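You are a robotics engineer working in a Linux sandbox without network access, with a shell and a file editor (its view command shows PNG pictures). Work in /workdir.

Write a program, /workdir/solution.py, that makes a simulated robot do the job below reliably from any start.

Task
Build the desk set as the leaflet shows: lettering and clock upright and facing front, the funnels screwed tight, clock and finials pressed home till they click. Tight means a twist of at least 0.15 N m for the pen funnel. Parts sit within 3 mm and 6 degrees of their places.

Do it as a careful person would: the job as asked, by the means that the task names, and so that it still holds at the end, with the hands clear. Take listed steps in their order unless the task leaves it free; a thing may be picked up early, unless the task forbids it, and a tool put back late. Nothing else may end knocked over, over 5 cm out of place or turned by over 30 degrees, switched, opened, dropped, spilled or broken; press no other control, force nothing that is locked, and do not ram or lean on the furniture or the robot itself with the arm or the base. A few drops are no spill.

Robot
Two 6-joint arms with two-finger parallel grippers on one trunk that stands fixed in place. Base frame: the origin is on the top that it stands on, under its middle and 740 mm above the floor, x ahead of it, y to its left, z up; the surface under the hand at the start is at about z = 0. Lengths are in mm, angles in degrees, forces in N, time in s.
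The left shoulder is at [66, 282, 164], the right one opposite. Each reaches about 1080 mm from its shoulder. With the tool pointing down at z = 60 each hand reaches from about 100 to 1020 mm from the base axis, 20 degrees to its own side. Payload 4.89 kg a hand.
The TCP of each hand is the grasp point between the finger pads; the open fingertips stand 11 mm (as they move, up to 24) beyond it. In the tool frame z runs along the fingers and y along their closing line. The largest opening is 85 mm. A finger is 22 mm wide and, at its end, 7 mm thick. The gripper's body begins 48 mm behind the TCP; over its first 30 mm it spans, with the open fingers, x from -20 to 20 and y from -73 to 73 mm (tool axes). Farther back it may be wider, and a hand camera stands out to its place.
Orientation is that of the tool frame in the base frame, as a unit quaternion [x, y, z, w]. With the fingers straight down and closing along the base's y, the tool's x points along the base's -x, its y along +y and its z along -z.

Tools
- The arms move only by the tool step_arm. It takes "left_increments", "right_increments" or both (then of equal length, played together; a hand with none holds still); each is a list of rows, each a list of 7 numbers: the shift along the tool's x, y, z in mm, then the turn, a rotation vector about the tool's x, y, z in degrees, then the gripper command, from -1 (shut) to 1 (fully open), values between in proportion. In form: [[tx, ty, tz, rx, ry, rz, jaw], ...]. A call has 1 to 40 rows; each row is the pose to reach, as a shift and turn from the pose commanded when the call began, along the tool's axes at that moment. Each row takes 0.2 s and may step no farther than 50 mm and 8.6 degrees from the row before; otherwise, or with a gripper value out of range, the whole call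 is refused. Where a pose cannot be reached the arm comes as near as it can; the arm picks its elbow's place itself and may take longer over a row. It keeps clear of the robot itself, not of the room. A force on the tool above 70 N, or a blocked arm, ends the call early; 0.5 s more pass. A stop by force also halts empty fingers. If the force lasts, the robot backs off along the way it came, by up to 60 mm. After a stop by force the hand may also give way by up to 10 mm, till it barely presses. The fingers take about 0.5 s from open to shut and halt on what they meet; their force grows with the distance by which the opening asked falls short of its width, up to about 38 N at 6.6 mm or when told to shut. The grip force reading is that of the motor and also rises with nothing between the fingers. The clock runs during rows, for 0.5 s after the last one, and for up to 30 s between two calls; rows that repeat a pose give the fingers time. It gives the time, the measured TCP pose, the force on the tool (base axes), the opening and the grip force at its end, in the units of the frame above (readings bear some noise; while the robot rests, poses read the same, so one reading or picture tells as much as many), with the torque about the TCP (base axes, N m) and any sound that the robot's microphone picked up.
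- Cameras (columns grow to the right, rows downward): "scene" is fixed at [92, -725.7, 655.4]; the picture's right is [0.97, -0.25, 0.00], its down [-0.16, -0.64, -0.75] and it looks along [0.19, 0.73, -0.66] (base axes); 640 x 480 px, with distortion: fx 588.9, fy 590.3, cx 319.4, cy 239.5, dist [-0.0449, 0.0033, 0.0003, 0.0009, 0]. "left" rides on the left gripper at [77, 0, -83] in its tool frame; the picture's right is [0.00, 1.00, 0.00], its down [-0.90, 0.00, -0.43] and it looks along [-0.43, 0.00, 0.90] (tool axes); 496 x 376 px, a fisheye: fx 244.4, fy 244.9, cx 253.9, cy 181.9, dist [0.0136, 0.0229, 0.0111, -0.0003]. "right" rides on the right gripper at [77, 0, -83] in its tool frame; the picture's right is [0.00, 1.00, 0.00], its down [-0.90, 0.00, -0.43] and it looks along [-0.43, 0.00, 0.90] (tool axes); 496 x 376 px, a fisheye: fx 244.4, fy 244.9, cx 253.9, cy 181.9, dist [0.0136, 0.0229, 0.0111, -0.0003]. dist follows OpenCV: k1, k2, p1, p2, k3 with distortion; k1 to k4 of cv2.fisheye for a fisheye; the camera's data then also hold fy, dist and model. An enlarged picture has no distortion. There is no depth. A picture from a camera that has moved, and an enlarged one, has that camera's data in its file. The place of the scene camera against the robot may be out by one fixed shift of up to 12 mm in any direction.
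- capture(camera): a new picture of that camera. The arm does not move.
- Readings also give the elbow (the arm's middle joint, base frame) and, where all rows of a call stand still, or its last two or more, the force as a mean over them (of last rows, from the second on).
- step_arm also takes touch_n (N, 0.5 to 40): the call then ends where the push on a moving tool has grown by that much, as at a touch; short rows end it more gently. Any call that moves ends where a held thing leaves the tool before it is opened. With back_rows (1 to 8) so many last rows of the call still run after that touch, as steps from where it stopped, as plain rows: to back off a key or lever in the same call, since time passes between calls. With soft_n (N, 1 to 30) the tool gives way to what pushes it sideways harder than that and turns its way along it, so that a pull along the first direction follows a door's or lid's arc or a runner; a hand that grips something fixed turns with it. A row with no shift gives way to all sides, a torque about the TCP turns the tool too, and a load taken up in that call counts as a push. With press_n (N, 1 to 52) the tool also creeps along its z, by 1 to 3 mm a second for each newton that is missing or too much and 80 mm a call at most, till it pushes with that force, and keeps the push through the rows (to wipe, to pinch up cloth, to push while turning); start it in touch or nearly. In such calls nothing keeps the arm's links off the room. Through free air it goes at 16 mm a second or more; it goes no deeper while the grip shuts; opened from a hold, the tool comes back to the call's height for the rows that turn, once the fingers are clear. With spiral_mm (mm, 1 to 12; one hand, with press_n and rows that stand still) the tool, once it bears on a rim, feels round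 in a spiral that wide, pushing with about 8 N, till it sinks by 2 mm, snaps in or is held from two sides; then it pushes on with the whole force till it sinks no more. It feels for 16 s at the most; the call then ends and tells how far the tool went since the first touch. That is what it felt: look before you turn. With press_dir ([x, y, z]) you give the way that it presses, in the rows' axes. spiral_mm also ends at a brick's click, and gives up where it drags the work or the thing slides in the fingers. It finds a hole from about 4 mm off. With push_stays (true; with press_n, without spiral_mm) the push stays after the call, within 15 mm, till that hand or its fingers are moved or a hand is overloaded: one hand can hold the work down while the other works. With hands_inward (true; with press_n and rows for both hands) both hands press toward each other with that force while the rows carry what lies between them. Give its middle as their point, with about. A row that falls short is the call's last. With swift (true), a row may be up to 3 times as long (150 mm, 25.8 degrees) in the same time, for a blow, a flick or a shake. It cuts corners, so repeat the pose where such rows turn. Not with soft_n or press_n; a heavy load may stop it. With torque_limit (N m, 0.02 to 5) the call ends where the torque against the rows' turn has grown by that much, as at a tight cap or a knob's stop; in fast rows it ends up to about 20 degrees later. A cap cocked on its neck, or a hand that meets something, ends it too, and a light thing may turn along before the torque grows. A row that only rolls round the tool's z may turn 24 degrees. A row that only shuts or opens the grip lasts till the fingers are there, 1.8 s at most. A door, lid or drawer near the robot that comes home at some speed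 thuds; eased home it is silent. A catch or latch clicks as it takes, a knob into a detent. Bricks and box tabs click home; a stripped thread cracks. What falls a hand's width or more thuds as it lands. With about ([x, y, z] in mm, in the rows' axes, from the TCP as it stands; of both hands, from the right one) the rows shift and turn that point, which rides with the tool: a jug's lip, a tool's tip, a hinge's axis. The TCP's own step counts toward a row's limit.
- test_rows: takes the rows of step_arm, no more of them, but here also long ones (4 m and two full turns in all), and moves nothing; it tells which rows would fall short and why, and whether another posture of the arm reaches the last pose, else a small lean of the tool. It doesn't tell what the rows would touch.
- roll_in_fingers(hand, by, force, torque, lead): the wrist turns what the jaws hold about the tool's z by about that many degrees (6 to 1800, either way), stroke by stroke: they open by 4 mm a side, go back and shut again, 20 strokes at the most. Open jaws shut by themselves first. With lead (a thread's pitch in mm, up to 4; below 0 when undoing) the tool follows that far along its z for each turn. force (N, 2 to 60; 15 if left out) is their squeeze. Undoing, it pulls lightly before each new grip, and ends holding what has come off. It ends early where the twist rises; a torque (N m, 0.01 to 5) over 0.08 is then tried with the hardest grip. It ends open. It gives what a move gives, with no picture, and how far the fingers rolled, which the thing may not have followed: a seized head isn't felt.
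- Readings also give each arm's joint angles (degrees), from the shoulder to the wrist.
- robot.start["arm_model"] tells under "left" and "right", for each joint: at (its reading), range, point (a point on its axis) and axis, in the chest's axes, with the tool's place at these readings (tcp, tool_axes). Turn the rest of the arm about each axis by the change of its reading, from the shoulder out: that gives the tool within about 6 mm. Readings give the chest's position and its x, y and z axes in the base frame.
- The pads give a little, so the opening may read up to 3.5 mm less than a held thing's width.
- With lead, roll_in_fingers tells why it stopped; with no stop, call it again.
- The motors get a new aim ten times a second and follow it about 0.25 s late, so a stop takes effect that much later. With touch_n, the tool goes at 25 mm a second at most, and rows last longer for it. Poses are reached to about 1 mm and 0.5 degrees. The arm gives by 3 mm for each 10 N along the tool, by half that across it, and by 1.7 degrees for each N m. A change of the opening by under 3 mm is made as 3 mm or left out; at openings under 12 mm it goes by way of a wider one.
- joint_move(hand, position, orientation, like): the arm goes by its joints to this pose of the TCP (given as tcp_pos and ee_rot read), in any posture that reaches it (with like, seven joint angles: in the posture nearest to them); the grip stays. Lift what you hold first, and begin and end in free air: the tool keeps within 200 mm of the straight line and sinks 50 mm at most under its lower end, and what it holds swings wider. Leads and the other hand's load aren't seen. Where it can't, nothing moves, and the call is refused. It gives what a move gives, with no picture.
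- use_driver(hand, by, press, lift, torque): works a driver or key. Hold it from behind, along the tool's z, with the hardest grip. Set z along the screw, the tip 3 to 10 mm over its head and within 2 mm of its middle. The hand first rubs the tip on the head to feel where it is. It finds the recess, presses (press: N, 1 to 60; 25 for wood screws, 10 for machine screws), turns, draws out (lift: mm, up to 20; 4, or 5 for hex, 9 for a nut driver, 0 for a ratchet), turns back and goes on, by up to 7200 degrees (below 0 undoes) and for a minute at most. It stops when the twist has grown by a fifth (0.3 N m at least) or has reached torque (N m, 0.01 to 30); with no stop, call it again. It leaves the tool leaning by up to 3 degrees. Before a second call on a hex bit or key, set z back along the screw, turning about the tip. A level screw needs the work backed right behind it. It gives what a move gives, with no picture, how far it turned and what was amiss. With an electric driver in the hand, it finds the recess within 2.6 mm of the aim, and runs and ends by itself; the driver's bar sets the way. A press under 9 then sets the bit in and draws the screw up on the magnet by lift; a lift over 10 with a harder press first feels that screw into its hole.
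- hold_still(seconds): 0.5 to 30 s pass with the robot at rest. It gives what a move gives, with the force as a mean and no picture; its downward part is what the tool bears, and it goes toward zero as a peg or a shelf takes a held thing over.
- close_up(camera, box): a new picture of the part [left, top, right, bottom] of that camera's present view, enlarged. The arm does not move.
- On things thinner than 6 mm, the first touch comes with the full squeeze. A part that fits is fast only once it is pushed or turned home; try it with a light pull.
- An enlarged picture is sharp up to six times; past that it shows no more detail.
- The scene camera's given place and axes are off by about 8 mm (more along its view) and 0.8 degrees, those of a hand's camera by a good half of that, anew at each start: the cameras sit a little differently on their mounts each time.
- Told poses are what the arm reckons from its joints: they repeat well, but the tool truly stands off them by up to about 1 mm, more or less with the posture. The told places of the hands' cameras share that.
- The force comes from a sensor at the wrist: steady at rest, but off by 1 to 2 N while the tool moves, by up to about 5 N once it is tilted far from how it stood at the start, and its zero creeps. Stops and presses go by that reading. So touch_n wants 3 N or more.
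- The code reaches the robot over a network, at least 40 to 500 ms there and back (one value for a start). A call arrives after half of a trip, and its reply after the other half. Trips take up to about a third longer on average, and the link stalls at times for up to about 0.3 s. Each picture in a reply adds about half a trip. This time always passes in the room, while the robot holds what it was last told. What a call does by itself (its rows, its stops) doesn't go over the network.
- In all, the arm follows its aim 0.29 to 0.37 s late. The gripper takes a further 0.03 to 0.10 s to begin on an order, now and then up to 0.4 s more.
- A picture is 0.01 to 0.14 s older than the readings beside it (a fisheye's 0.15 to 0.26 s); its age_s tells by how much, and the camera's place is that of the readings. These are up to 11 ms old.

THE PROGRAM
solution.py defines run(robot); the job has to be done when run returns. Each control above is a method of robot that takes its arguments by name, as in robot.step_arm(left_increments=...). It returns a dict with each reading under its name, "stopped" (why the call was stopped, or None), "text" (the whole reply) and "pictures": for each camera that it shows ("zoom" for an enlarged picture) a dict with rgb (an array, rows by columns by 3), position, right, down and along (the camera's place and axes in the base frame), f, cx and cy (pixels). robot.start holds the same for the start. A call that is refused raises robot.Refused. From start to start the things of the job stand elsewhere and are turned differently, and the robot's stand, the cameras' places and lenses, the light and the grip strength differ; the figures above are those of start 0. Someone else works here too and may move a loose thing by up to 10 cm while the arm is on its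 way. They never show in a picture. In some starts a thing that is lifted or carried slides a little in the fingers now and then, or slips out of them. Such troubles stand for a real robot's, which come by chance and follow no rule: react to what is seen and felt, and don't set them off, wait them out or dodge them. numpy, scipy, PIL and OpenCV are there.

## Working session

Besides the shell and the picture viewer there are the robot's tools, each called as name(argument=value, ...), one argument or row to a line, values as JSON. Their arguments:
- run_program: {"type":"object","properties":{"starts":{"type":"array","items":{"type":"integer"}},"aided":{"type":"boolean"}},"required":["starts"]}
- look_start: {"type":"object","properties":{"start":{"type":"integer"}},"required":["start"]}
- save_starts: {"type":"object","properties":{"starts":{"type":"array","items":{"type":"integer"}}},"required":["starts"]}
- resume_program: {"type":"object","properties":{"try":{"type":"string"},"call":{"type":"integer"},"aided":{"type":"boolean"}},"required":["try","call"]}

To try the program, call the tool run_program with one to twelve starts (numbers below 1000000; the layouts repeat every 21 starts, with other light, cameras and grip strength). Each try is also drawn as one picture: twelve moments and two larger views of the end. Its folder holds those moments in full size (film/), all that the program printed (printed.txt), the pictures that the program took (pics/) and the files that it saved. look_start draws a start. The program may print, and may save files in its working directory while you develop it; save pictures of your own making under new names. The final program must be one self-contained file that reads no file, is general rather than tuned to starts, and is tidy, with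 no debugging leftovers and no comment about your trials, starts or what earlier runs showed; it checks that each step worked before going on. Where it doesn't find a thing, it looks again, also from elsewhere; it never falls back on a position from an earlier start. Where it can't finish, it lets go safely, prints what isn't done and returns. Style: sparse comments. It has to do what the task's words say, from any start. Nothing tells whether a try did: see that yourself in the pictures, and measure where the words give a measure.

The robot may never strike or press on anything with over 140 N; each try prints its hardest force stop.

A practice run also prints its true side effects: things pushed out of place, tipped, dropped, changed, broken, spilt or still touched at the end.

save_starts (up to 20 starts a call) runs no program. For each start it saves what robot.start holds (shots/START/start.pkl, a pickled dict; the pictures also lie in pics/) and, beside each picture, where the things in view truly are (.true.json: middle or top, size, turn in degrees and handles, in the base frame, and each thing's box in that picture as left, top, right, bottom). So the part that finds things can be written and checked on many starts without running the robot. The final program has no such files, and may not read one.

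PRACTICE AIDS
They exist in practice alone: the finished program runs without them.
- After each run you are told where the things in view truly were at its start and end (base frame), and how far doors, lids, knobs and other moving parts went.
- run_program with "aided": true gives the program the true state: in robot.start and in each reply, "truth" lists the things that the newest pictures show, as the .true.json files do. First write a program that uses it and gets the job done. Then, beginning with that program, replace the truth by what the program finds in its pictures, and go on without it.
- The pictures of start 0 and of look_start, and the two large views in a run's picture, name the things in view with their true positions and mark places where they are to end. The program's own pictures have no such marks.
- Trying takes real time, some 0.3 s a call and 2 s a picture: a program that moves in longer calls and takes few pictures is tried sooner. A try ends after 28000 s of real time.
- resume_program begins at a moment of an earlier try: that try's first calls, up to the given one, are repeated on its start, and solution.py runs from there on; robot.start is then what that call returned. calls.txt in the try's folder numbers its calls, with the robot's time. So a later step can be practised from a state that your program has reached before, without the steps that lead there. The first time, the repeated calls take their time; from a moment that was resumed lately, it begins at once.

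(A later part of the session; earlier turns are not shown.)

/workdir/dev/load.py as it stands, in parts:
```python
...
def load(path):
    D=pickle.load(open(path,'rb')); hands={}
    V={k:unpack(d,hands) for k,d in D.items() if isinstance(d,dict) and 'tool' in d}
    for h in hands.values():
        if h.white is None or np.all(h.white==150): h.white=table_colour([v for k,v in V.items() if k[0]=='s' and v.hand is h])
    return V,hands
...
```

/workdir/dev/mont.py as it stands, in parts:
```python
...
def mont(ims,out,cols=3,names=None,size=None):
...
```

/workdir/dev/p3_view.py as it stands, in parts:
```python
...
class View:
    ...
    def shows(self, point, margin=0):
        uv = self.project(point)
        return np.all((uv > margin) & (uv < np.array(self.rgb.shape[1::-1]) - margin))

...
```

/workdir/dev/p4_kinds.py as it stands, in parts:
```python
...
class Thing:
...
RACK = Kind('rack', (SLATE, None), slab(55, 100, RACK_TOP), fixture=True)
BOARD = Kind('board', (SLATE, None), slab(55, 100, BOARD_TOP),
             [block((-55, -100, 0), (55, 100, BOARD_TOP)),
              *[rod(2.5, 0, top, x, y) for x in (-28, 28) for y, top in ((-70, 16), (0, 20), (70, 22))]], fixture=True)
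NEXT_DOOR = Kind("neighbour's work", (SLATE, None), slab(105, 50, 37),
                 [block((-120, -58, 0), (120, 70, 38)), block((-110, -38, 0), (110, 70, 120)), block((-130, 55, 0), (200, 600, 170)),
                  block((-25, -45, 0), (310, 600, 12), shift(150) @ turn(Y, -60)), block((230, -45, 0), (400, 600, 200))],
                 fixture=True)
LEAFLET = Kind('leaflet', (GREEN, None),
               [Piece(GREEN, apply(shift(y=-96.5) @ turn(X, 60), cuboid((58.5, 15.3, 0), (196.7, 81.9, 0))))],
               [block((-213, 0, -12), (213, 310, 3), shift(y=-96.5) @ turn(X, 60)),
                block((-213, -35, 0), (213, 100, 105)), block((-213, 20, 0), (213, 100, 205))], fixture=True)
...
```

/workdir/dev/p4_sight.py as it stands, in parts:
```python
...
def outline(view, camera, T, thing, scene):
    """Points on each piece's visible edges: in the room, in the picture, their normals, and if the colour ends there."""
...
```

```bash
cd /workdir; cat dev/p7_work.py; cat dev/load.py dev/mont.py
```

```text
# ---------------------------------------------------------------- looking round

SURVEY = [((440, 260, 340), 0), ((330, 40, 340), 0), ((190, 150, 340), 10)]
WIDER_SURVEY = [((480, 440, 380), 0), ((470, 60, 380), -10), ((300, 300, 360), 15), ((210, 40, 380), 25)]
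TILES = [(20, 15, 220, 215), (153, 15, 353, 215), (285, 15, 485, 215)]
FINE = (3, 2, 1.2, 0.8, 0.6)


def extent(thing, margin, T=None):
    return apply(thing.T if T is None else T, cuboid(thing.kind.low - margin, thing.kind.high + margin))


def tour(cell, stops):
    views = []
    for hand, side in zip(cell.hands, (1, -1)):
        taken = []
        for (x, y, z), tilt in stops:
            try:
                cell.travel(hand, shift(x, side * y, z) @ turn(Y, tilt) @ DOWN, OPEN)
            except Trouble:
                continue
            taken += [snap(hand, box=box) for box in TILES]
        if hand.white is None and taken:
            hand.white = table_colour(taken)
        views += taken
    return views


def vantage(cell, hand, point, tool, aside, rise=60):
    """Takes the hand, turned as near to this tool pose as it can be, to see the point from so far aside of straight on."""
    options = sorted(itertools.product((0, 35, 80, 130), (0, 25, -25, 55, -55, 90, -90, 135, -135, 180), (0, 20, -20)),
                     key=lambda o: o[0] + abs(o[1]) + 6 * abs(o[2]))
    poses = np.array([frame(point) @ turn(Z, yaw) @ frame(R=tool[:3, :3]) @ turn(Y, lean) @ shift(aside - 77, 0, -rise - more)
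                      for more, yaw, lean in options])
    width, load = (hand.held.width, hand.held.beads()) if hand.held else (OPEN, None)
    slack = cell.space(hand).slack(poses, width, load)
    for pose in poses[slack > 6][:3]:
        try:
            return cell.travel(hand, pose, None if hand.held else OPEN)
        except Trouble:
            continue
    raise Trouble(f'the {hand.name} hand finds no place to look from')


def calibrate_lenses(cell):
    middle, area = apply(cell.base.T, (0, 0, TOP)), plate(0, 2, TOP, 64, 50)
    for hand in cell.hands:
        facing = np.degrees(np.arctan2(*(middle - hand.arm.foot * hand.arm.mirror)[1::-1]))
        views, space = [], cell.space(hand)
        shots = [(-130, 0, 0), (-45, 0, 60), (45, 0, -60), (130, 0, 0), (0, 20, 0), (0, -15, 0),
                 (-85, 0, 0), (85, 0, 0), (0, 0, 0), (-40, -20, 0), (40, -20, 0), (180, 0, 0), (180, 20, 0)]
        for k, (yaw, tilt, side) in enumerate(shots):
            R = turn(Z, facing + yaw) @ turn(Y, tilt) @ DOWN
            ray = apply(R, (-0.15, side / 250, 1))
            pose = moved(R, middle + ray * 260 / ray[2] - apply(R, LENS[:3, 3]))
            if len(views) < 6 and space.slack(pose, OPEN) > 0:
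                try:
                    cell.travel(hand, pose, OPEN)
                except Trouble:
                    continue
                views.append(snap(hand, apply(cell.base.T, area)))
        cell.base.T = calibrate(hand, cell.base, views)
        log('lens', hand.name, len(views), untwist(inv(LENS) @ hand.lens), cell.base.T[:3, 3], yaw_of(cell.base.T))  # dbg


def survey(cell, steps):
    """Finds the base, the stands and every part that is not fitted yet."""
    views = tour(cell, SURVEY)
    for stops in (WIDER_SURVEY, None):
        base = find_base(views)
        if base:
            first, before = cell.base is None, cell.base.T if cell.base else base.T
            cell.base = base
            if first:
                cell.things = [base]
                calibrate_lenses(cell)
            fitted = [step.thing for step in steps if step.thing]
            for thing in fitted:
                thing.T, thing.seat = base.T @ inv(before) @ thing.T, base
            wanted = [step.kind for step in steps if not step.thing]
            leaflet, things = find_leaflet(views, base), [base, *fitted]
            for thing in find_stands(views):
                if thing.kind.fixture or thing.kind in wanted:
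                    things.append(thing)
                    wanted = without(wanted, thing.kind)
            things += [leaflet] if leaflet else []
            for thing in find_parts(wanted, views, things):
                things.append(thing)
                wanted = without(wanted, thing.kind)
            orient_board(things)
            cell.things, cell.fixed = things, [] if leaflet else UNSEEN[1:]
            log('found', [(t.kind.name, *t.middle.round().astype(int).tolist()) for t in things], 'missing', [k.name for k in wanted])  # dbg
            if leaflet and not wanted:
                return
        if stops:
            views += tour(cell, stops)
    if not cell.base:
        raise Trouble('the base is nowhere to be seen')


def without(kinds, kind):
    return [k for i, k in enumerate(kinds) if k is not kind or kind in kinds[:i]]


class Lost(Trouble):
    """A thing is not where it was seen."""


def leeway(thing, settled):
    if thing.sunk > thing.T[2, 3]:
        lean = 3 if thing.kind is PEN else 0.7
        return 2, 2, 0.4, lean, lean, 2
    return (2, 2, 0.4, 0.2, 0.2, 4) if settled else (3, 3, 2, 6, 6, 10)


def identify(thing, views, things):
    """Turns a part of symmetrical outline so that its marks match the views; returns whether that is certain."""
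    if thing.kind is CLOCK:
        def red(T):
            spots = [(v, v.project(apply(T, [(0, 13, 17), (-1, 15.5, 17), (1, 15.5, 17)]))) for v in views if v.shows(thing.middle)]
            return max(cv2.remap(v.mask(RED), np.float32(uv[None]), None, cv2.INTER_LINEAR).mean() for v, uv in spots)

        thing.T = max((thing.T @ turn(Z, a) for a in range(0, 360, 3)), key=red)
        return red(thing.T) > 120
    if len(thing.kind.twins) < 2:
        return True
    scores = [marks_seen(thing, thing.T @ twin, views, things) for twin in thing.kind.twins]
    log('  marks', np.round(scores, 2))  # dbg
    thing.T = thing.T @ thing.kind.twins[int(np.argmax(scores))]
    second, best = sorted(scores)[-2:]
    return best - second > 1.0


def examine(cell, hand, thing, tool):
    """Looks closely at a loose part and corrects its pose; returns the views."""
    kind, others = thing.kind, [t for t in cell.things if t is not thing]
    top = np.r_[thing.middle[:2], extent(thing, 0)[:, 2].max()]
    yaw = yaw_of(thing.T) + 90 if kind is SIGN else np.degrees(np.arctan2(-tool[0, 1], tool[1, 1]))
    views = []

    def look(turned, aside):
        vantage(cell, hand, top, turn(Z, yaw + turned) @ DOWN, aside)
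        views.append(snap(hand, extent(thing, 12)))
        keep(views[-1], f'{kind.name}', [thing])  # dbg

    def worth(guess):
        guess.T, share = fit(guess, views, np.array(leeway(guess, False)) * (2, 2, 1, 1, 1, 1), others, (7, 5) + FINE)
        return share * (1 if kind is SIGN else min(1, 0.3 + agreement(guess, views))), guess

    look(0, 0)
    look(0, 77)
    guesses = [worth(Thing(kind, thing.T, thing.sunk))]
    if thing.sunk < 0 and (guesses[0][0] < 0.7 or kind.round and abs(thing.T[2, 2]) < 0.95):
        found = sorted(candidates(kind, views, others), key=lambda c: -c[0])[:3]
        guesses += [worth(guess) for _, guess in found if np.linalg.norm(guess.middle - thing.middle) < 25]
    score, guess = max(guesses, key=lambda g: g[0])
    log('  examined', kind.name, hand.name, [round(g[0], 2) for g in guesses], guess.middle - thing.middle)  # dbg
    if score < 0.4:
        raise Lost(f'the {kind.name} is not where it was')
    thing.T = guess.T
    for turned in (180, 90, 270, None):
        if identify(thing, views, others) or turned is None or kind is PILLAR and abs(thing.T[2, 2]) < 0.5:
            break
        look(turned, 100)
    thing.settled = thing.sunk < 0 and settle(thing, others)
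    thing.T, share = fit(thing, views, leeway(thing, thing.settled), others, FINE)
    log('  at', thing.middle, 'axis', thing.T[:3, 2], 'yaw %.1f' % yaw_of(thing.T), 'share %.2f' % share, thing.settled)  # dbg
    return views


# ---------------------------------------------------------------- taking and putting

def feel(hand, goal, touch=6.0, pace=2.0, fast=0.0):
    """Goes straight to the goal, the first mm of it faster, and stops at a touch; returns how much of the way is left."""
    way = goal[:3, 3] - hand.T[:3, 3]
    fast = np.clip(fast, 0, np.linalg.norm(way) - pace)
    middle = moved(goal, unit(way) * fast - way)
    why = hand.play((line(hand.T, middle, 5.0, 2) if fast > 0 else []) + line(middle, goal, pace, 2), touch_n=touch)
    left = (goal[:3, 3] - hand.T[:3, 3]) @ unit(way)
    log('  feel', why, 'left %.2f' % left, 'off', untwist(inv(goal) @ hand.T), 'F', hand.read('force'), hand.sounds)  # dbg
    return left


def let_go(hand, width, back=RETREAT):
    if hand.held:
        thing = hand.held.thing
        thing.T, thing.holder, hand.held = hand.T @ hand.held.pose, None, None
    hand.jaws(min(width, OPEN))
    hand.move(hand.T @ shift(z=-back), step=15)


def take(cell, move, thing, views):
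    hand, grip, kind = move.hand, move.grip, thing.kind
    points = apply(inv(grip.tool), kind.points)
    inside = tip(grip.width) - min(points[np.abs(points[:, 0]) < 30, 2], default=0)
    back = max(inside + 15, 40)
    cell.travel(hand, thing.T @ grip.tool @ shift(z=-back), grip.width + move.spare, [thing.T @ grip.tool])
    views = views + [snap(hand, extent(thing, 6))]
    keep(views[-1], f'{kind.name} pre', [thing])  # dbg
    if fit(thing, views[-1:], leeway(thing, thing.settled), cell.things, FINE)[1] < (0.2 if kind is SIGN else 0.35):
        raise Lost(f'the {kind.name} has moved')
    before = thing.T  # dbg
    thing.T, share = fit(thing, views, leeway(thing, thing.settled), cell.things, FINE)
    log('  pre-grasp', untwist(inv(before) @ thing.T), 'share %.2f' % share)  # dbg
    goal = thing.T @ grip.tool
    hand.move(goal @ shift(z=-inside - 4), step=15)
    if feel(hand, goal, fast=inside - 2) > 1.5:
        hand.move(goal @ shift(z=-back), step=15)
        raise Trouble(f'a finger met something at the {kind.name}')
    width = hand.jaws(0)
    log('  width', width, hand.read('grasp_force'), 'F', hand.read('force'))  # dbg
    if not grip.width - 4.5 < width < grip.width + 2.5:
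        let_go(hand, grip.width + move.spare, back)
        raise Lost(f'the fingers did not close on the {kind.name}')
    pose = inv(hand.T) @ thing.T
    hand.held, thing.holder = Load(thing, squared(pose, grip), grip.width), hand
    out = way_out(thing)
    why = hand.move(moved(hand.T, out), step=8)
    thing.sunk, thing.seat = -50.0, None
    if why:
        raise Trouble(f'lifting the {kind.name}: {why}')


def squared(pose, grip):
    """The part's pose in the hand once the pads have centred it and turned it parallel to them."""
    error = untwist(pose @ grip.tool)
    return twist(error * [1, 0, 1, 0, 1, 0]) @ inv(grip.tool)


def check_load(cell, hand, view, z_known=False):
    """Corrects the pose of the held part, which may have slid."""
    load, kind = hand.held, hand.held.thing.kind
    thing, axes = load.thing, view.tool[:3, :3]
    thing.T = view.tool @ load.pose
    if kind is SIGN:
        return
    spread = (3, 0.2, 0.2, 0.5, 3, 0.5) if z_known else (0.4, 0.2, 3, 0.5, 3, 0.5)
    T, share = fit(thing, [view], spread, (), FINE, axes)
    if share < 0.6:
        T, share = max((T, share), fit(thing, [view], np.array(spread) * 3, (), WIDE + FINE, axes), key=lambda f: f[1])
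    log('  load', np.r_[axes.T @ (apply(T, kind.middle) - thing.middle), rotvec(inv(view.tool) @ T @ inv(load.pose))], 'share %.2f' % share, hand.width)  # dbg
    if share < 0.3:
        raise Trouble(f'the {kind.name} is not held as it should be')
    thing.T, load.pose = T, inv(view.tool) @ T


def lay_down(cell, move, thing):
    hand = move.hand
    goal = move.rest @ inv(hand.held.pose)
    cell.travel(hand, moved(goal, STANDOFF * Z), None, [goal])
    view = snap(hand, np.vstack([extent(thing, 8, hand.T @ hand.held.pose), extent(thing, 0, move.rest)]))
    check_load(cell, hand, view)
    keep(view, f'{thing.kind.name} lay', [thing])  # dbg
    goal = move.rest @ inv(hand.held.pose)
    hand.move(moved(goal, 8 * Z), step=10)
    left = feel(hand, moved(goal, -0.6 * Z), 4.0)
    let_go(hand, move.grip.width + RELEASE)
    thing.T = moved(thing.T, Z * (move.rest[2, 3] - thing.T[2, 3]))


def refit_seat(cell, place, views):
    """Corrects the pose of what the part goes into."""
    for seat in [host.thing for host in place.hosts] or [cell.base]:
        spread = (2, 2, 0.4, 0.05, 0.05, 0.5) if seat is cell.base else (1.5, 1.5, 0.4, 0.7, 0.7, 1.5)
        T, share = fit(seat, views, spread, cell.things, (5,) + FINE)
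        log('  seat', seat.kind.name, untwist(inv(seat.T) @ T), 'share %.2f' % share)  # dbg
        if share < 0.35:
            raise Lost(f'the {seat.kind.name} is not where it was')
        if seat is cell.base:
            for thing in cell.things:
                thing.T = T @ inv(seat.T) @ thing.T if thing.seat is seat else thing.T
        seat.T = T


def bring(cell, move, thing, place):
    """Carries the part to just before its place and measures both; returns the tool pose that seats it, and the way in."""
    hand, way = move.hand, cell.base.T[:3, :3] @ place.way

    def seated():
        return place.goal(cell.base) @ move.spin @ inv(hand.held.pose)

    mouth = place.goal(cell.base)[:3, 3] - place.depth * way
    area = mouth + cuboid(*np.outer((-1, 1), (thing.kind.radius * 0.6 + 14,) * 2 + (12,)))
    area = np.vstack([area] + [extent(host.thing, 3) for host in place.hosts])
    bottom = apply(hand.held.pose, thing.kind.points)[:, 2].max()
    vantage(cell, hand, mouth, seated(), 5, bottom + 35)
    views = [snap(hand, area)]
    keep(views[-1], f'{thing.kind.name} seat', cell.things)  # dbg
    refit_seat(cell, place, views)
    cell.travel(hand, moved(seated(), -way * place.standoff), None, [seated()])
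    views.append(snap(hand, np.vstack([area, extent(thing, 5, hand.T @ hand.held.pose)])))
    check_load(cell, hand, views[-1])
    refit_seat(cell, place, views)
    keep(views[-1], f'{thing.kind.name} near', cell.things)  # dbg
    return seated(), way


def enter(hand, place, goal, way, beyond=0.7):
    """Slides the part in; returns how far it stays short of its seat."""
    for gap in (6, 3):
        hand.move(moved(goal, -way * (place.depth + gap)), step=8)
        log('  above', untwist(inv(moved(goal, -way * (place.depth + gap))) @ hand.T))  # dbg
    return feel(hand, moved(goal, way * beyond), 6.0, 1.5) - beyond


def verify(cell, hand, place):
    thing = place.thing
    view = snap(hand, extent(thing, 10))
    goal = place.goal(cell.base)
    thing.T, share = fit(thing, [view], (1, 1, 2, 2, 2, 3), cell.things, FINE)
    keep(view, f'{thing.kind.name} done', cell.things)  # dbg
    log('  verify', thing.T[:3, 3] - goal[:3, 3], 'tilt %.1f' % angle_between(thing.T[:3, 2], goal[:3, 2]), 'share %.2f' % share)  # dbg


def pinch_clock(cell, place):
    case = place.hosts[0].thing
    tools = np.array([case.T @ shift(0, -4.75, 60) @ turn(Z, roll) @ turn(Y, tilt) @ DOWN @ shift(z=8 - tip(32))
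                      for tilt in (0, 25, -25) for roll in (0, 180)])
    costs = [(cost + k // 2 * 5, hand, tool) for hand in cell.hands
             for k, (cost, tool) in enumerate(zip(effort(cell.space(hand, [case, place.thing]), tools, 32, 24, 50 * Z, APPROACH), tools))]
    cost, hand, tool = min(costs, key=lambda c: c[0] + 10 * (c[1].T[2, 3] > 300))
    cell.travel(hand, tool @ shift(z=-55), 56, [tool])
    view = snap(hand, extent(case, 15))
    keep(view, 'pinch', cell.things)  # dbg
    feel(hand, tool, pace=5)
    for width in (42, 38, 35, 32, 0):
        log('  pinch', hand.jaws(width), hand.read('grasp_force'), hand.read('force'), hand.sounds)  # dbg
    let_go(hand, 48, 50)
    return hand


def fit_part(cell, move, thing, place):
    hand, kind = move.hand, thing.kind
    goal, way = bring(cell, move, thing, place)
    hand.sounds = ''
    short = enter(hand, place, goal, way, 0.7 if kind in (CLOCK, FINIAL, FUNNEL, ROSETTE) else 6)
    if kind is FINIAL:
        for n in (15, 30):
            why = hand.play([hand.T] * 6, press_n=n)
            log('  press', why, untwist(inv(goal) @ hand.T), hand.read('force'), hand.sounds, hand.reply['text'][-300:])  # dbg
    if kind is FUNNEL:
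        why = hand.play([hand.T @ turn(Z, a) for a in range(5, 91, 5)], press_n=5)
        log('  start', why, untwist(inv(goal) @ hand.T), hand.read('force'), hand.read('wrist_torque'))  # dbg
        for _ in range(3):
            hand.note(cell.robot.roll_in_fingers(hand=hand.name, by=1800, force=30, torque=0.25, lead=1.0))
            log('  roll', untwist(inv(goal) @ hand.T), {k: v for k, v in hand.reply.items() if not k.startswith(('left_', 'right_', 'chest', 'text', 'truth'))})  # dbg
            if hand.reply['stopped']:
                break
    let_go(hand, move.grip.width + RELEASE)
    thing.sunk, thing.seat, place.thing = place.sunk, cell.base, thing
    if kind is CLOCK:
        hand = pinch_clock(cell, place)
        thing.T = place.goal(cell.base)
    verify(cell, hand, place)


def step(cell, place):
    loose = [t for t in cell.things if t.kind is place.kind and t.seat is not cell.base]
    thing = None
    for _ in range(5):
        (cost, move), thing = min(((plan(cell, t, place), t) for t in ([thing] if thing else loose)), key=lambda p: p[0][0])
        views = []
        for _ in range(2):
            hand = move.hand if move else cell.hands[int(thing.middle[1] < 0)]
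            if views and views[0].hand is hand:
                break
            views = examine(cell, hand, thing, thing.T @ move.grip.tool if move else DOWN)
            cost, move = plan(cell, thing, place, prefer=hand)
        if not move:
            raise Trouble(f'there is no way to take the {thing.kind.name}')
        log(place.kind.name, move.hand.name, 'cost %.0f' % cost, 'tilt %.0f' % angle_between(-move.grip.tool[:3, 2], Z), 'to', 'place' if move.rest is None else move.rest[:3, 3])  # dbg
        take(cell, move, thing, views)
        if move.rest is None:
            return fit_part(cell, move, thing, place)
        lay_down(cell, move, thing)


def run(robot):
    cell, steps = Cell(robot), places()
    for hand in cell.hands:
        hand.move(moved(hand.T, Z * max(0, 340 - hand.T[2, 3])))
    try:  # dbg
        survey(cell, steps)
        for place in steps:
            step(cell, place)
    finally:  # dbg
        pickle.dump(SAVED, open('x.pkl', 'wb'))  # dbg
import sys,pickle,types,glob,time,json; sys.path[:0]=['/workdir','/workdir/dev']
import numpy as np
import solution as S
from solution import *
from mont import mont
np.set_printoptions(precision=2,suppress=True,linewidth=200)
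def unpack(d,hands):
    if 'png' in d: d['rgb']=cv2.imdecode(d.pop('png'),1)
    v=View.__new__(View); v.__dict__.update({k:d[k] for k in('rgb','f','centre','tool','width')}); v.masks={}; v.extra=d
    if d['name'] not in hands: hands[d['name']]=types.SimpleNamespace(name=d['name'],lens=d['lens'].copy(),white=d.get('white'))
    v.hand=hands[d['name']]; return v
def load(path):
    D=pickle.load(open(path,'rb')); hands={}
    V={k:unpack(d,hands) for k,d in D.items() if isinstance(d,dict) and 'tool' in d}
    for h in hands.values():
        if h.white is None or np.all(h.white==150): h.white=table_colour([v for k,v in V.items() if k[0]=='s' and v.hand is h])
    return V,hands
PAL=np.array([[200,200,200],[255,200,0],[150,80,30],[255,0,0],[0,160,0],[0,0,0],[255,255,255],[80,80,255]],np.uint8)
def labels(v):
    m=np.array([np.full(v.rgb.shape[:2],127)]+[v.mask(c) for c in range(1,8)]); return PAL[m.argmax(0)]
RUNS={3:'012_start3',13:'012_start13',8:'013_start8',5:'013_start5',12:'013_start12',7:'013_start7',17:'014_start17',16:'014_start16'}
def truth(s):
    th={}
    for c in ['scene','left','right']:
        for t in json.load(open(f'/workdir/shots/{s%21}/pics/000_{c}.true.json'))['things']: th[(t['name'],tuple(t['centre']))]=t
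    return list(th.values())
def overlay(v,things,im=None,edges=False,others=()):
    im=np.ascontiguousarray(np.uint8(np.clip(v.balanced*170,0,255))) if im is None else im
    for t in things:
        for piece,P,at,n,_ in outline(v,v.camera,t.pose_in(v),t,backdrop(v,t,others)):
            for a in at: cv2.circle(im,np.int32(a*8).tolist(),7,(0,255,255),-1,cv2.LINE_AA,3)
    return im
import cv2,numpy as np,pickle,sys
def mont(ims,out,cols=3,names=None,size=None):
    ims=[np.array(i) for i in ims]
    if size: ims=[cv2.resize(i,(size,int(size*i.shape[0]/i.shape[1])),interpolation=cv2.INTER_AREA) for i in ims]
    H=max(i.shape[0] for i in ims); W=max(i.shape[1] for i in ims)
    rows=(len(ims)+cols-1)//cols; o=np.zeros((rows*H,cols*W,3),np.uint8)
    for k,i in enumerate(ims):
        i=np.ascontiguousarray(i)
        if names: cv2.putText(i,str(names[k]),(4,16),0,.55,(255,255,0),1,cv2.LINE_AA)
        o[k//cols*H:k//cols*H+i.shape[0],k%cols*W:k%cols*W+i.shape[1]]=i
    cv2.imwrite(out,o[:,:,::-1])
if __name__=='__main__':
    d=pickle.load(open(sys.argv[1],'rb')); n=sys.argv[3].split(',') if len(sys.argv)>3 else list(d)
    mont([d[k]['rgb'] for k in n],sys.argv[2],names=n)
```

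```bash
cd /workdir; ls runs/015_start3 runs/015_start3/film | head -50; grep reply runs/015_start3/printed.txt | awk '{$1="";print}' | cut -c1-60 | sed 's/[-0-9.]\+//g' | sort | uniq -c | sort -rn | head -20; tail -30 runs/015_start3/printed.txt
```

```text
runs/015_start3:
calls.txt
film
film.png
pics
printed.txt
solution.py
x.pkl

runs/015_start3/film:
00_0s.png
01_27s.png
02_48s.png
03_72s.png
04_97s.png
05_157s.png
06_185s.png
07_232s.png
08_288s.png
09_359s.png
10_423s.png
11_520s.png
    117  reply right joints allow a turn about the tool's z of [
     75  reply left joints allow a turn about the tool's z of [
     28  reply right_mean force [, , ]
     28  reply left_mean force [, , ]
     11  reply left joints allow a turn about the tool's z of [,
      3  reply stopped in row  (right hand) the force on the tool c
      2  reply stopped in row  (right hand) the force on the tool 
      1  reply stopped in row  (left hand) the force on the tool c
 508   examined finial left [0.99, 1.0, 1.0, 1.0] [0.23 0.88 0.54]
 508   at [ 258.78 -210.78   19.21] axis [-0.31  0.95 -0.05] yaw 108.3 share 1.00 True
 508 finial left cost 71 tilt 55 to [286. -82.   0.]
 512     reply left joints allow a turn about the tool's z of [160.0, -180.0]
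 512   pre-grasp [-1.1   0.4  -0.   -0.04 -0.23  0.  ] share 1.00
 514     reply left joints allow a turn about the tool's z of [160.0, -180.0]
 515     reply left joints allow a turn about the tool's z of [160.0, -180.0]
 515   feel None left 1.47 off [-0.37 -0.17 -1.46 -0.22  0.3   0.14] F [-2.3  2.5  2.4] 
 517     reply left joints allow a turn about the tool's z of [160.0, -180.0]
 517     reply right_mean force [0.02, 0.07, 0.3]
 517     reply left_mean force [-1.9, 1.31, 0.07]
 517   width 0.0 20.3 F [-1.9  1.2 -0.8]
 518     reply left joints allow a turn about the tool's z of [160.0, -180.0]
 518     reply right_mean force [0.04, 0.09, 0.32]
 518     reply left_mean force [-2.03, 0.56, 1.28]
 520     reply left joints allow a turn about the tool's z of [160.0, -180.0]
Traceback (most recent call last):
  File "solution.py", line 1784, in run
    step(cell, place)
    ~~~~^^^^^^^^^^^^^
  File "solution.py", line 1771, in step
    take(cell, move, thing, views)
    ~~~~^^^^^^^^^^^^^^^^^^^^^^^^^^
  File "solution.py", line 1613, in take
    raise Lost(f'the fingers did not close on the {kind.name}')
<run_path>.Lost: the fingers did not close on the finial
```

View /workdir/runs/015_start3/film.png

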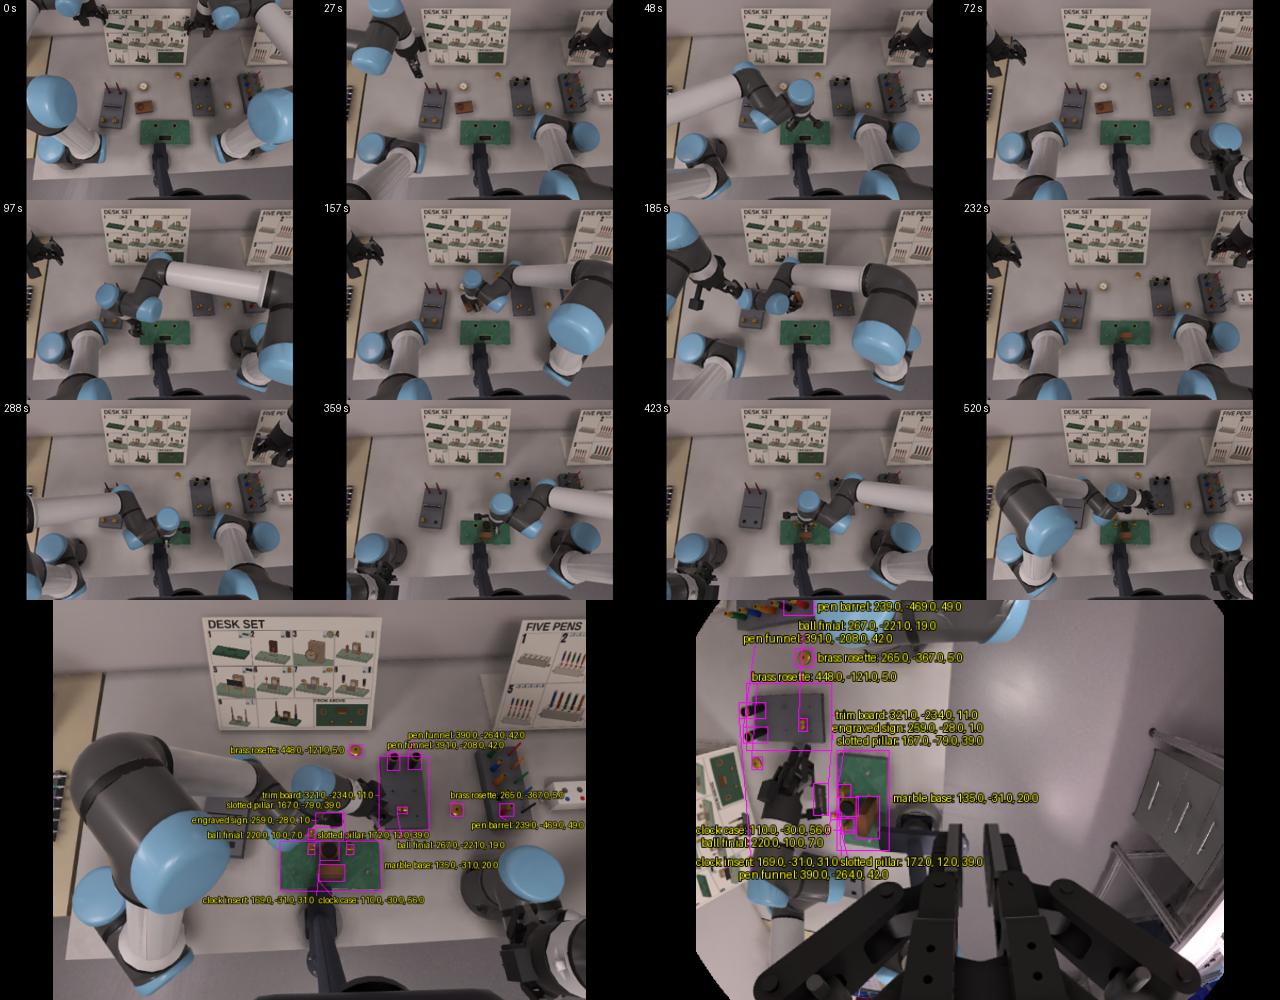

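```bash
cd /workdir; cat > dev/show.py <<'EOF'
from load import *
KINDS={k.name:k for k in vars(S).values() if isinstance(k,Kind)}
def things_of(v):
    out=[]
    for n,T,sunk,held in v.extra['things']:
        t=Thing(KINDS[n],T,sunk); t.isheld=held; out.append(t)
    return out
def pic(v,lines=True):
    im=np.ascontiguousarray(np.uint8(np.clip(v.balanced*170,0,255)))
    if lines:
        ts=[t for t in things_of(v) if t.kind not in (RACK,BOARD,NEXT_DOOR,LEAFLET) and v.shows(t.middle,-100)]
        for t in ts:
            for piece,P,at,n,_ in outline(v,v.camera,t.T,t,(np.zeros(im.shape[:2],np.uint8),)*2):
                for a in at[::2]: cv2.circle(im,np.int32(a*8).tolist(),5,(0,255,255),-1,cv2.LINE_AA,3)
    return im
if __name__=='__main__':
    V,H=load(sys.argv[1] if sys.argv[1].endswith('pkl') else glob.glob(f'/workdir/runs/{sys.argv[1]}*')[0]+'/x.pkl')
    if len(sys.argv)<3: print(list(V)); sys.exit()
    ks=list(V); sel=[]
    for a in sys.argv[2].split(','):
        if '-' in a: x,y=a.split('-'); sel+=ks[int(x):int(y)+1]
        else: sel.append(ks[int(a)])
    lines=not(len(sys.argv)>3 and sys.argv[3]=='raw')
    mont([pic(V[k],lines) for k in sel],'/tmp/o.png',cols=min(len(sel),3 if len(sel)<10 else 4),names=sel)
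EOF
./py dev/show.py 015
```

```text
['000 clock case', '001 clock case', '002 clock case pre', '003 clock case lay', '004 clock case', '005 clock case', '006 clock case pre', '007 clock case lay', '008 clock case', '009 clock case', '010 clock case pre', '011 clock case seat', '012 clock case near', '013 clock case done', '014 clock', '015 clock', '016 clock pre', '017 clock seat', '018 clock near', '019 pinch', '020 clock done', '021 pillar', '022 pillar', '023 pillar', '024 pillar', '025 pillar pre', '026 pillar seat', '027 pillar near', '028 pillar done', '029 pillar', '030 pillar', '031 pillar pre', '032 pillar seat', '033 pillar near', '034 pillar done', '035 sign', '036 sign', '037 sign pre', '038 sign seat', '039 sign near', '040 sign done', '041 finial', '042 finial', '043 finial pre', '044 finial lay', '045 finial', '046 finial', '047 finial pre', '048 finial seat', '049 finial near', '050 finial done', '051 finial', '052 finial', '053 finial pre']
```

```bash
cd /workdir; ./py dev/show.py 015 12,13,16-20,6,7
```

```text
(no output)
```

View /tmp/o.png

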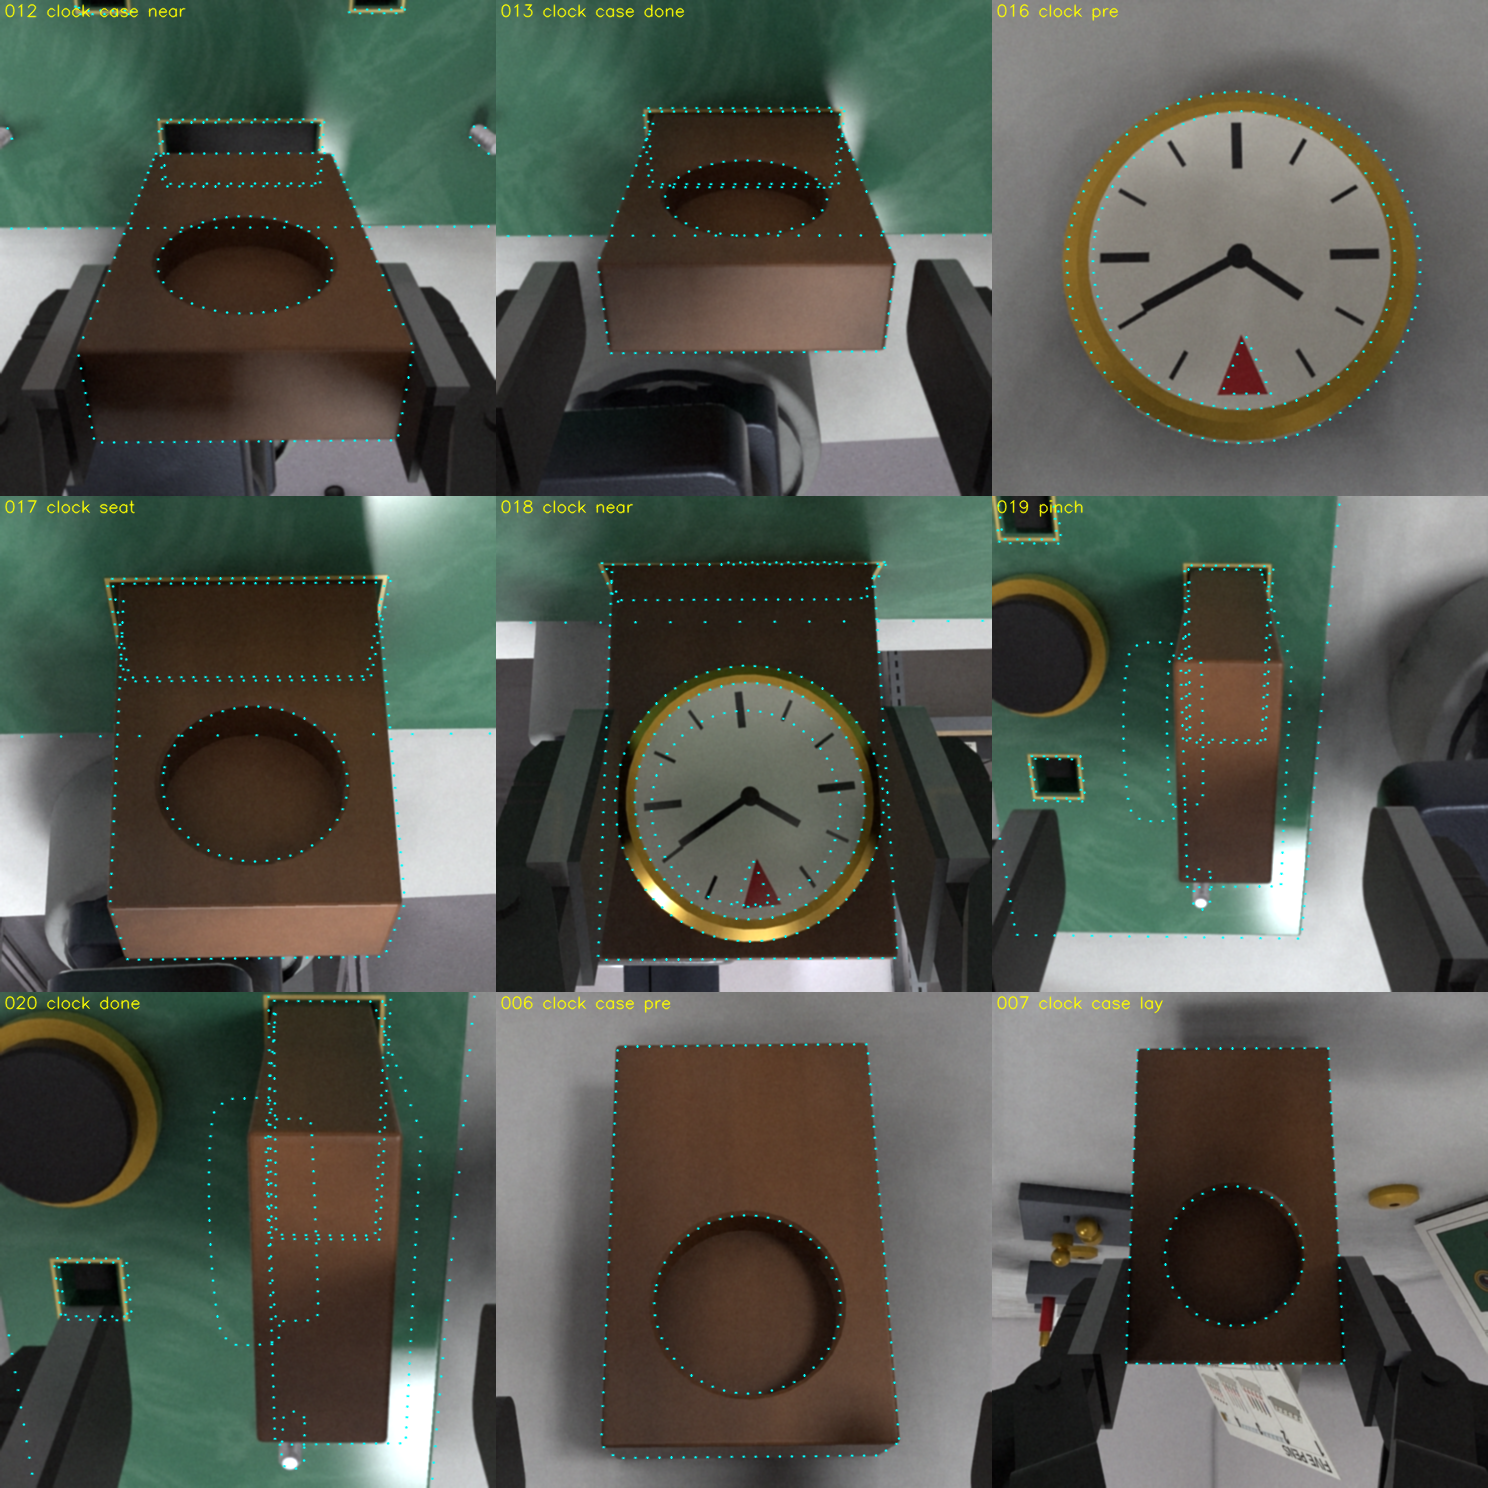

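```bash
cd /workdir; ./py dev/show.py 015 21-29; cp /tmp/o.png /tmp/o1.png; ./py dev/show.py 015 30-34,37-40; python3 -c "
import json;print(json.load(open('shots/3/pics/000_scene.true.json'))['things'][:3])"; head -5 runs/015_start3/calls.txt | cut -c1-200; grep -n "right hand): the force" runs/015_start3/printed.txt | head -3 | cut -c1-250
```

```text
[{'name': 'marble base', 'centre': [135.0, -31.0, 20.0], 'size': [240.0, 116.0, 39.0], 'yaw': 86.0, 'tilt': 0, 'foot_top_z': [0.0, 39.0], 'box': [272, 289, 394, 349]}, {'name': 'brass rosette', 'centre': [448.0, -121.0, 5.0], 'size': [32.0, 32.0, 9.0], 'yaw': 38.0, 'tilt': 0, 'foot_top_z': [0.0, 9.0], 'box': [356, 173, 371, 187]}, {'name': 'desk pen', 'centre': [350.0, 237.0, 81.0], 'size': [11.0, 11.0, 150.0], 'yaw': -98.0, 'tilt': 2, 'foot_top_z': [6.0, 156.0], 'box': [187, 197, 203, 225]}]
1 1.2 s step_arm
2 2.3 s step_arm
3 4.7 s step_arm
4 6.3 s step_arm
5 6.3 s close_up
88: 188   feel stopped in row 5 (right hand): the force on the tool changed by as much as was asked; the commanded pose now lies on the row's line, as far along as the tool got left 1.38 off [-1.36  0.2  -0.48 -0.01 -0.06  0.13] F [0.  0.3 0.4] 
157: 260   feel stopped in row 8 (right hand): the force on the tool changed by as much as was asked; the commanded pose now lies on the row's line, as far along as the tool got left 4.64 off [ 2.15 -0.3  -4.44 -0.35  0.03  0.04] F [ 4.7 -0.3  5.1] 
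231: 358   feel stopped in row 6 (right hand): the force on the tool changed by as much as was asked; the commanded pose now lies on the row's line, as far along as the tool got left 19.52 off [ -0.13  -0.1  -19.53   0.17  -0.23   0.17] F [-0.4  0.  
```

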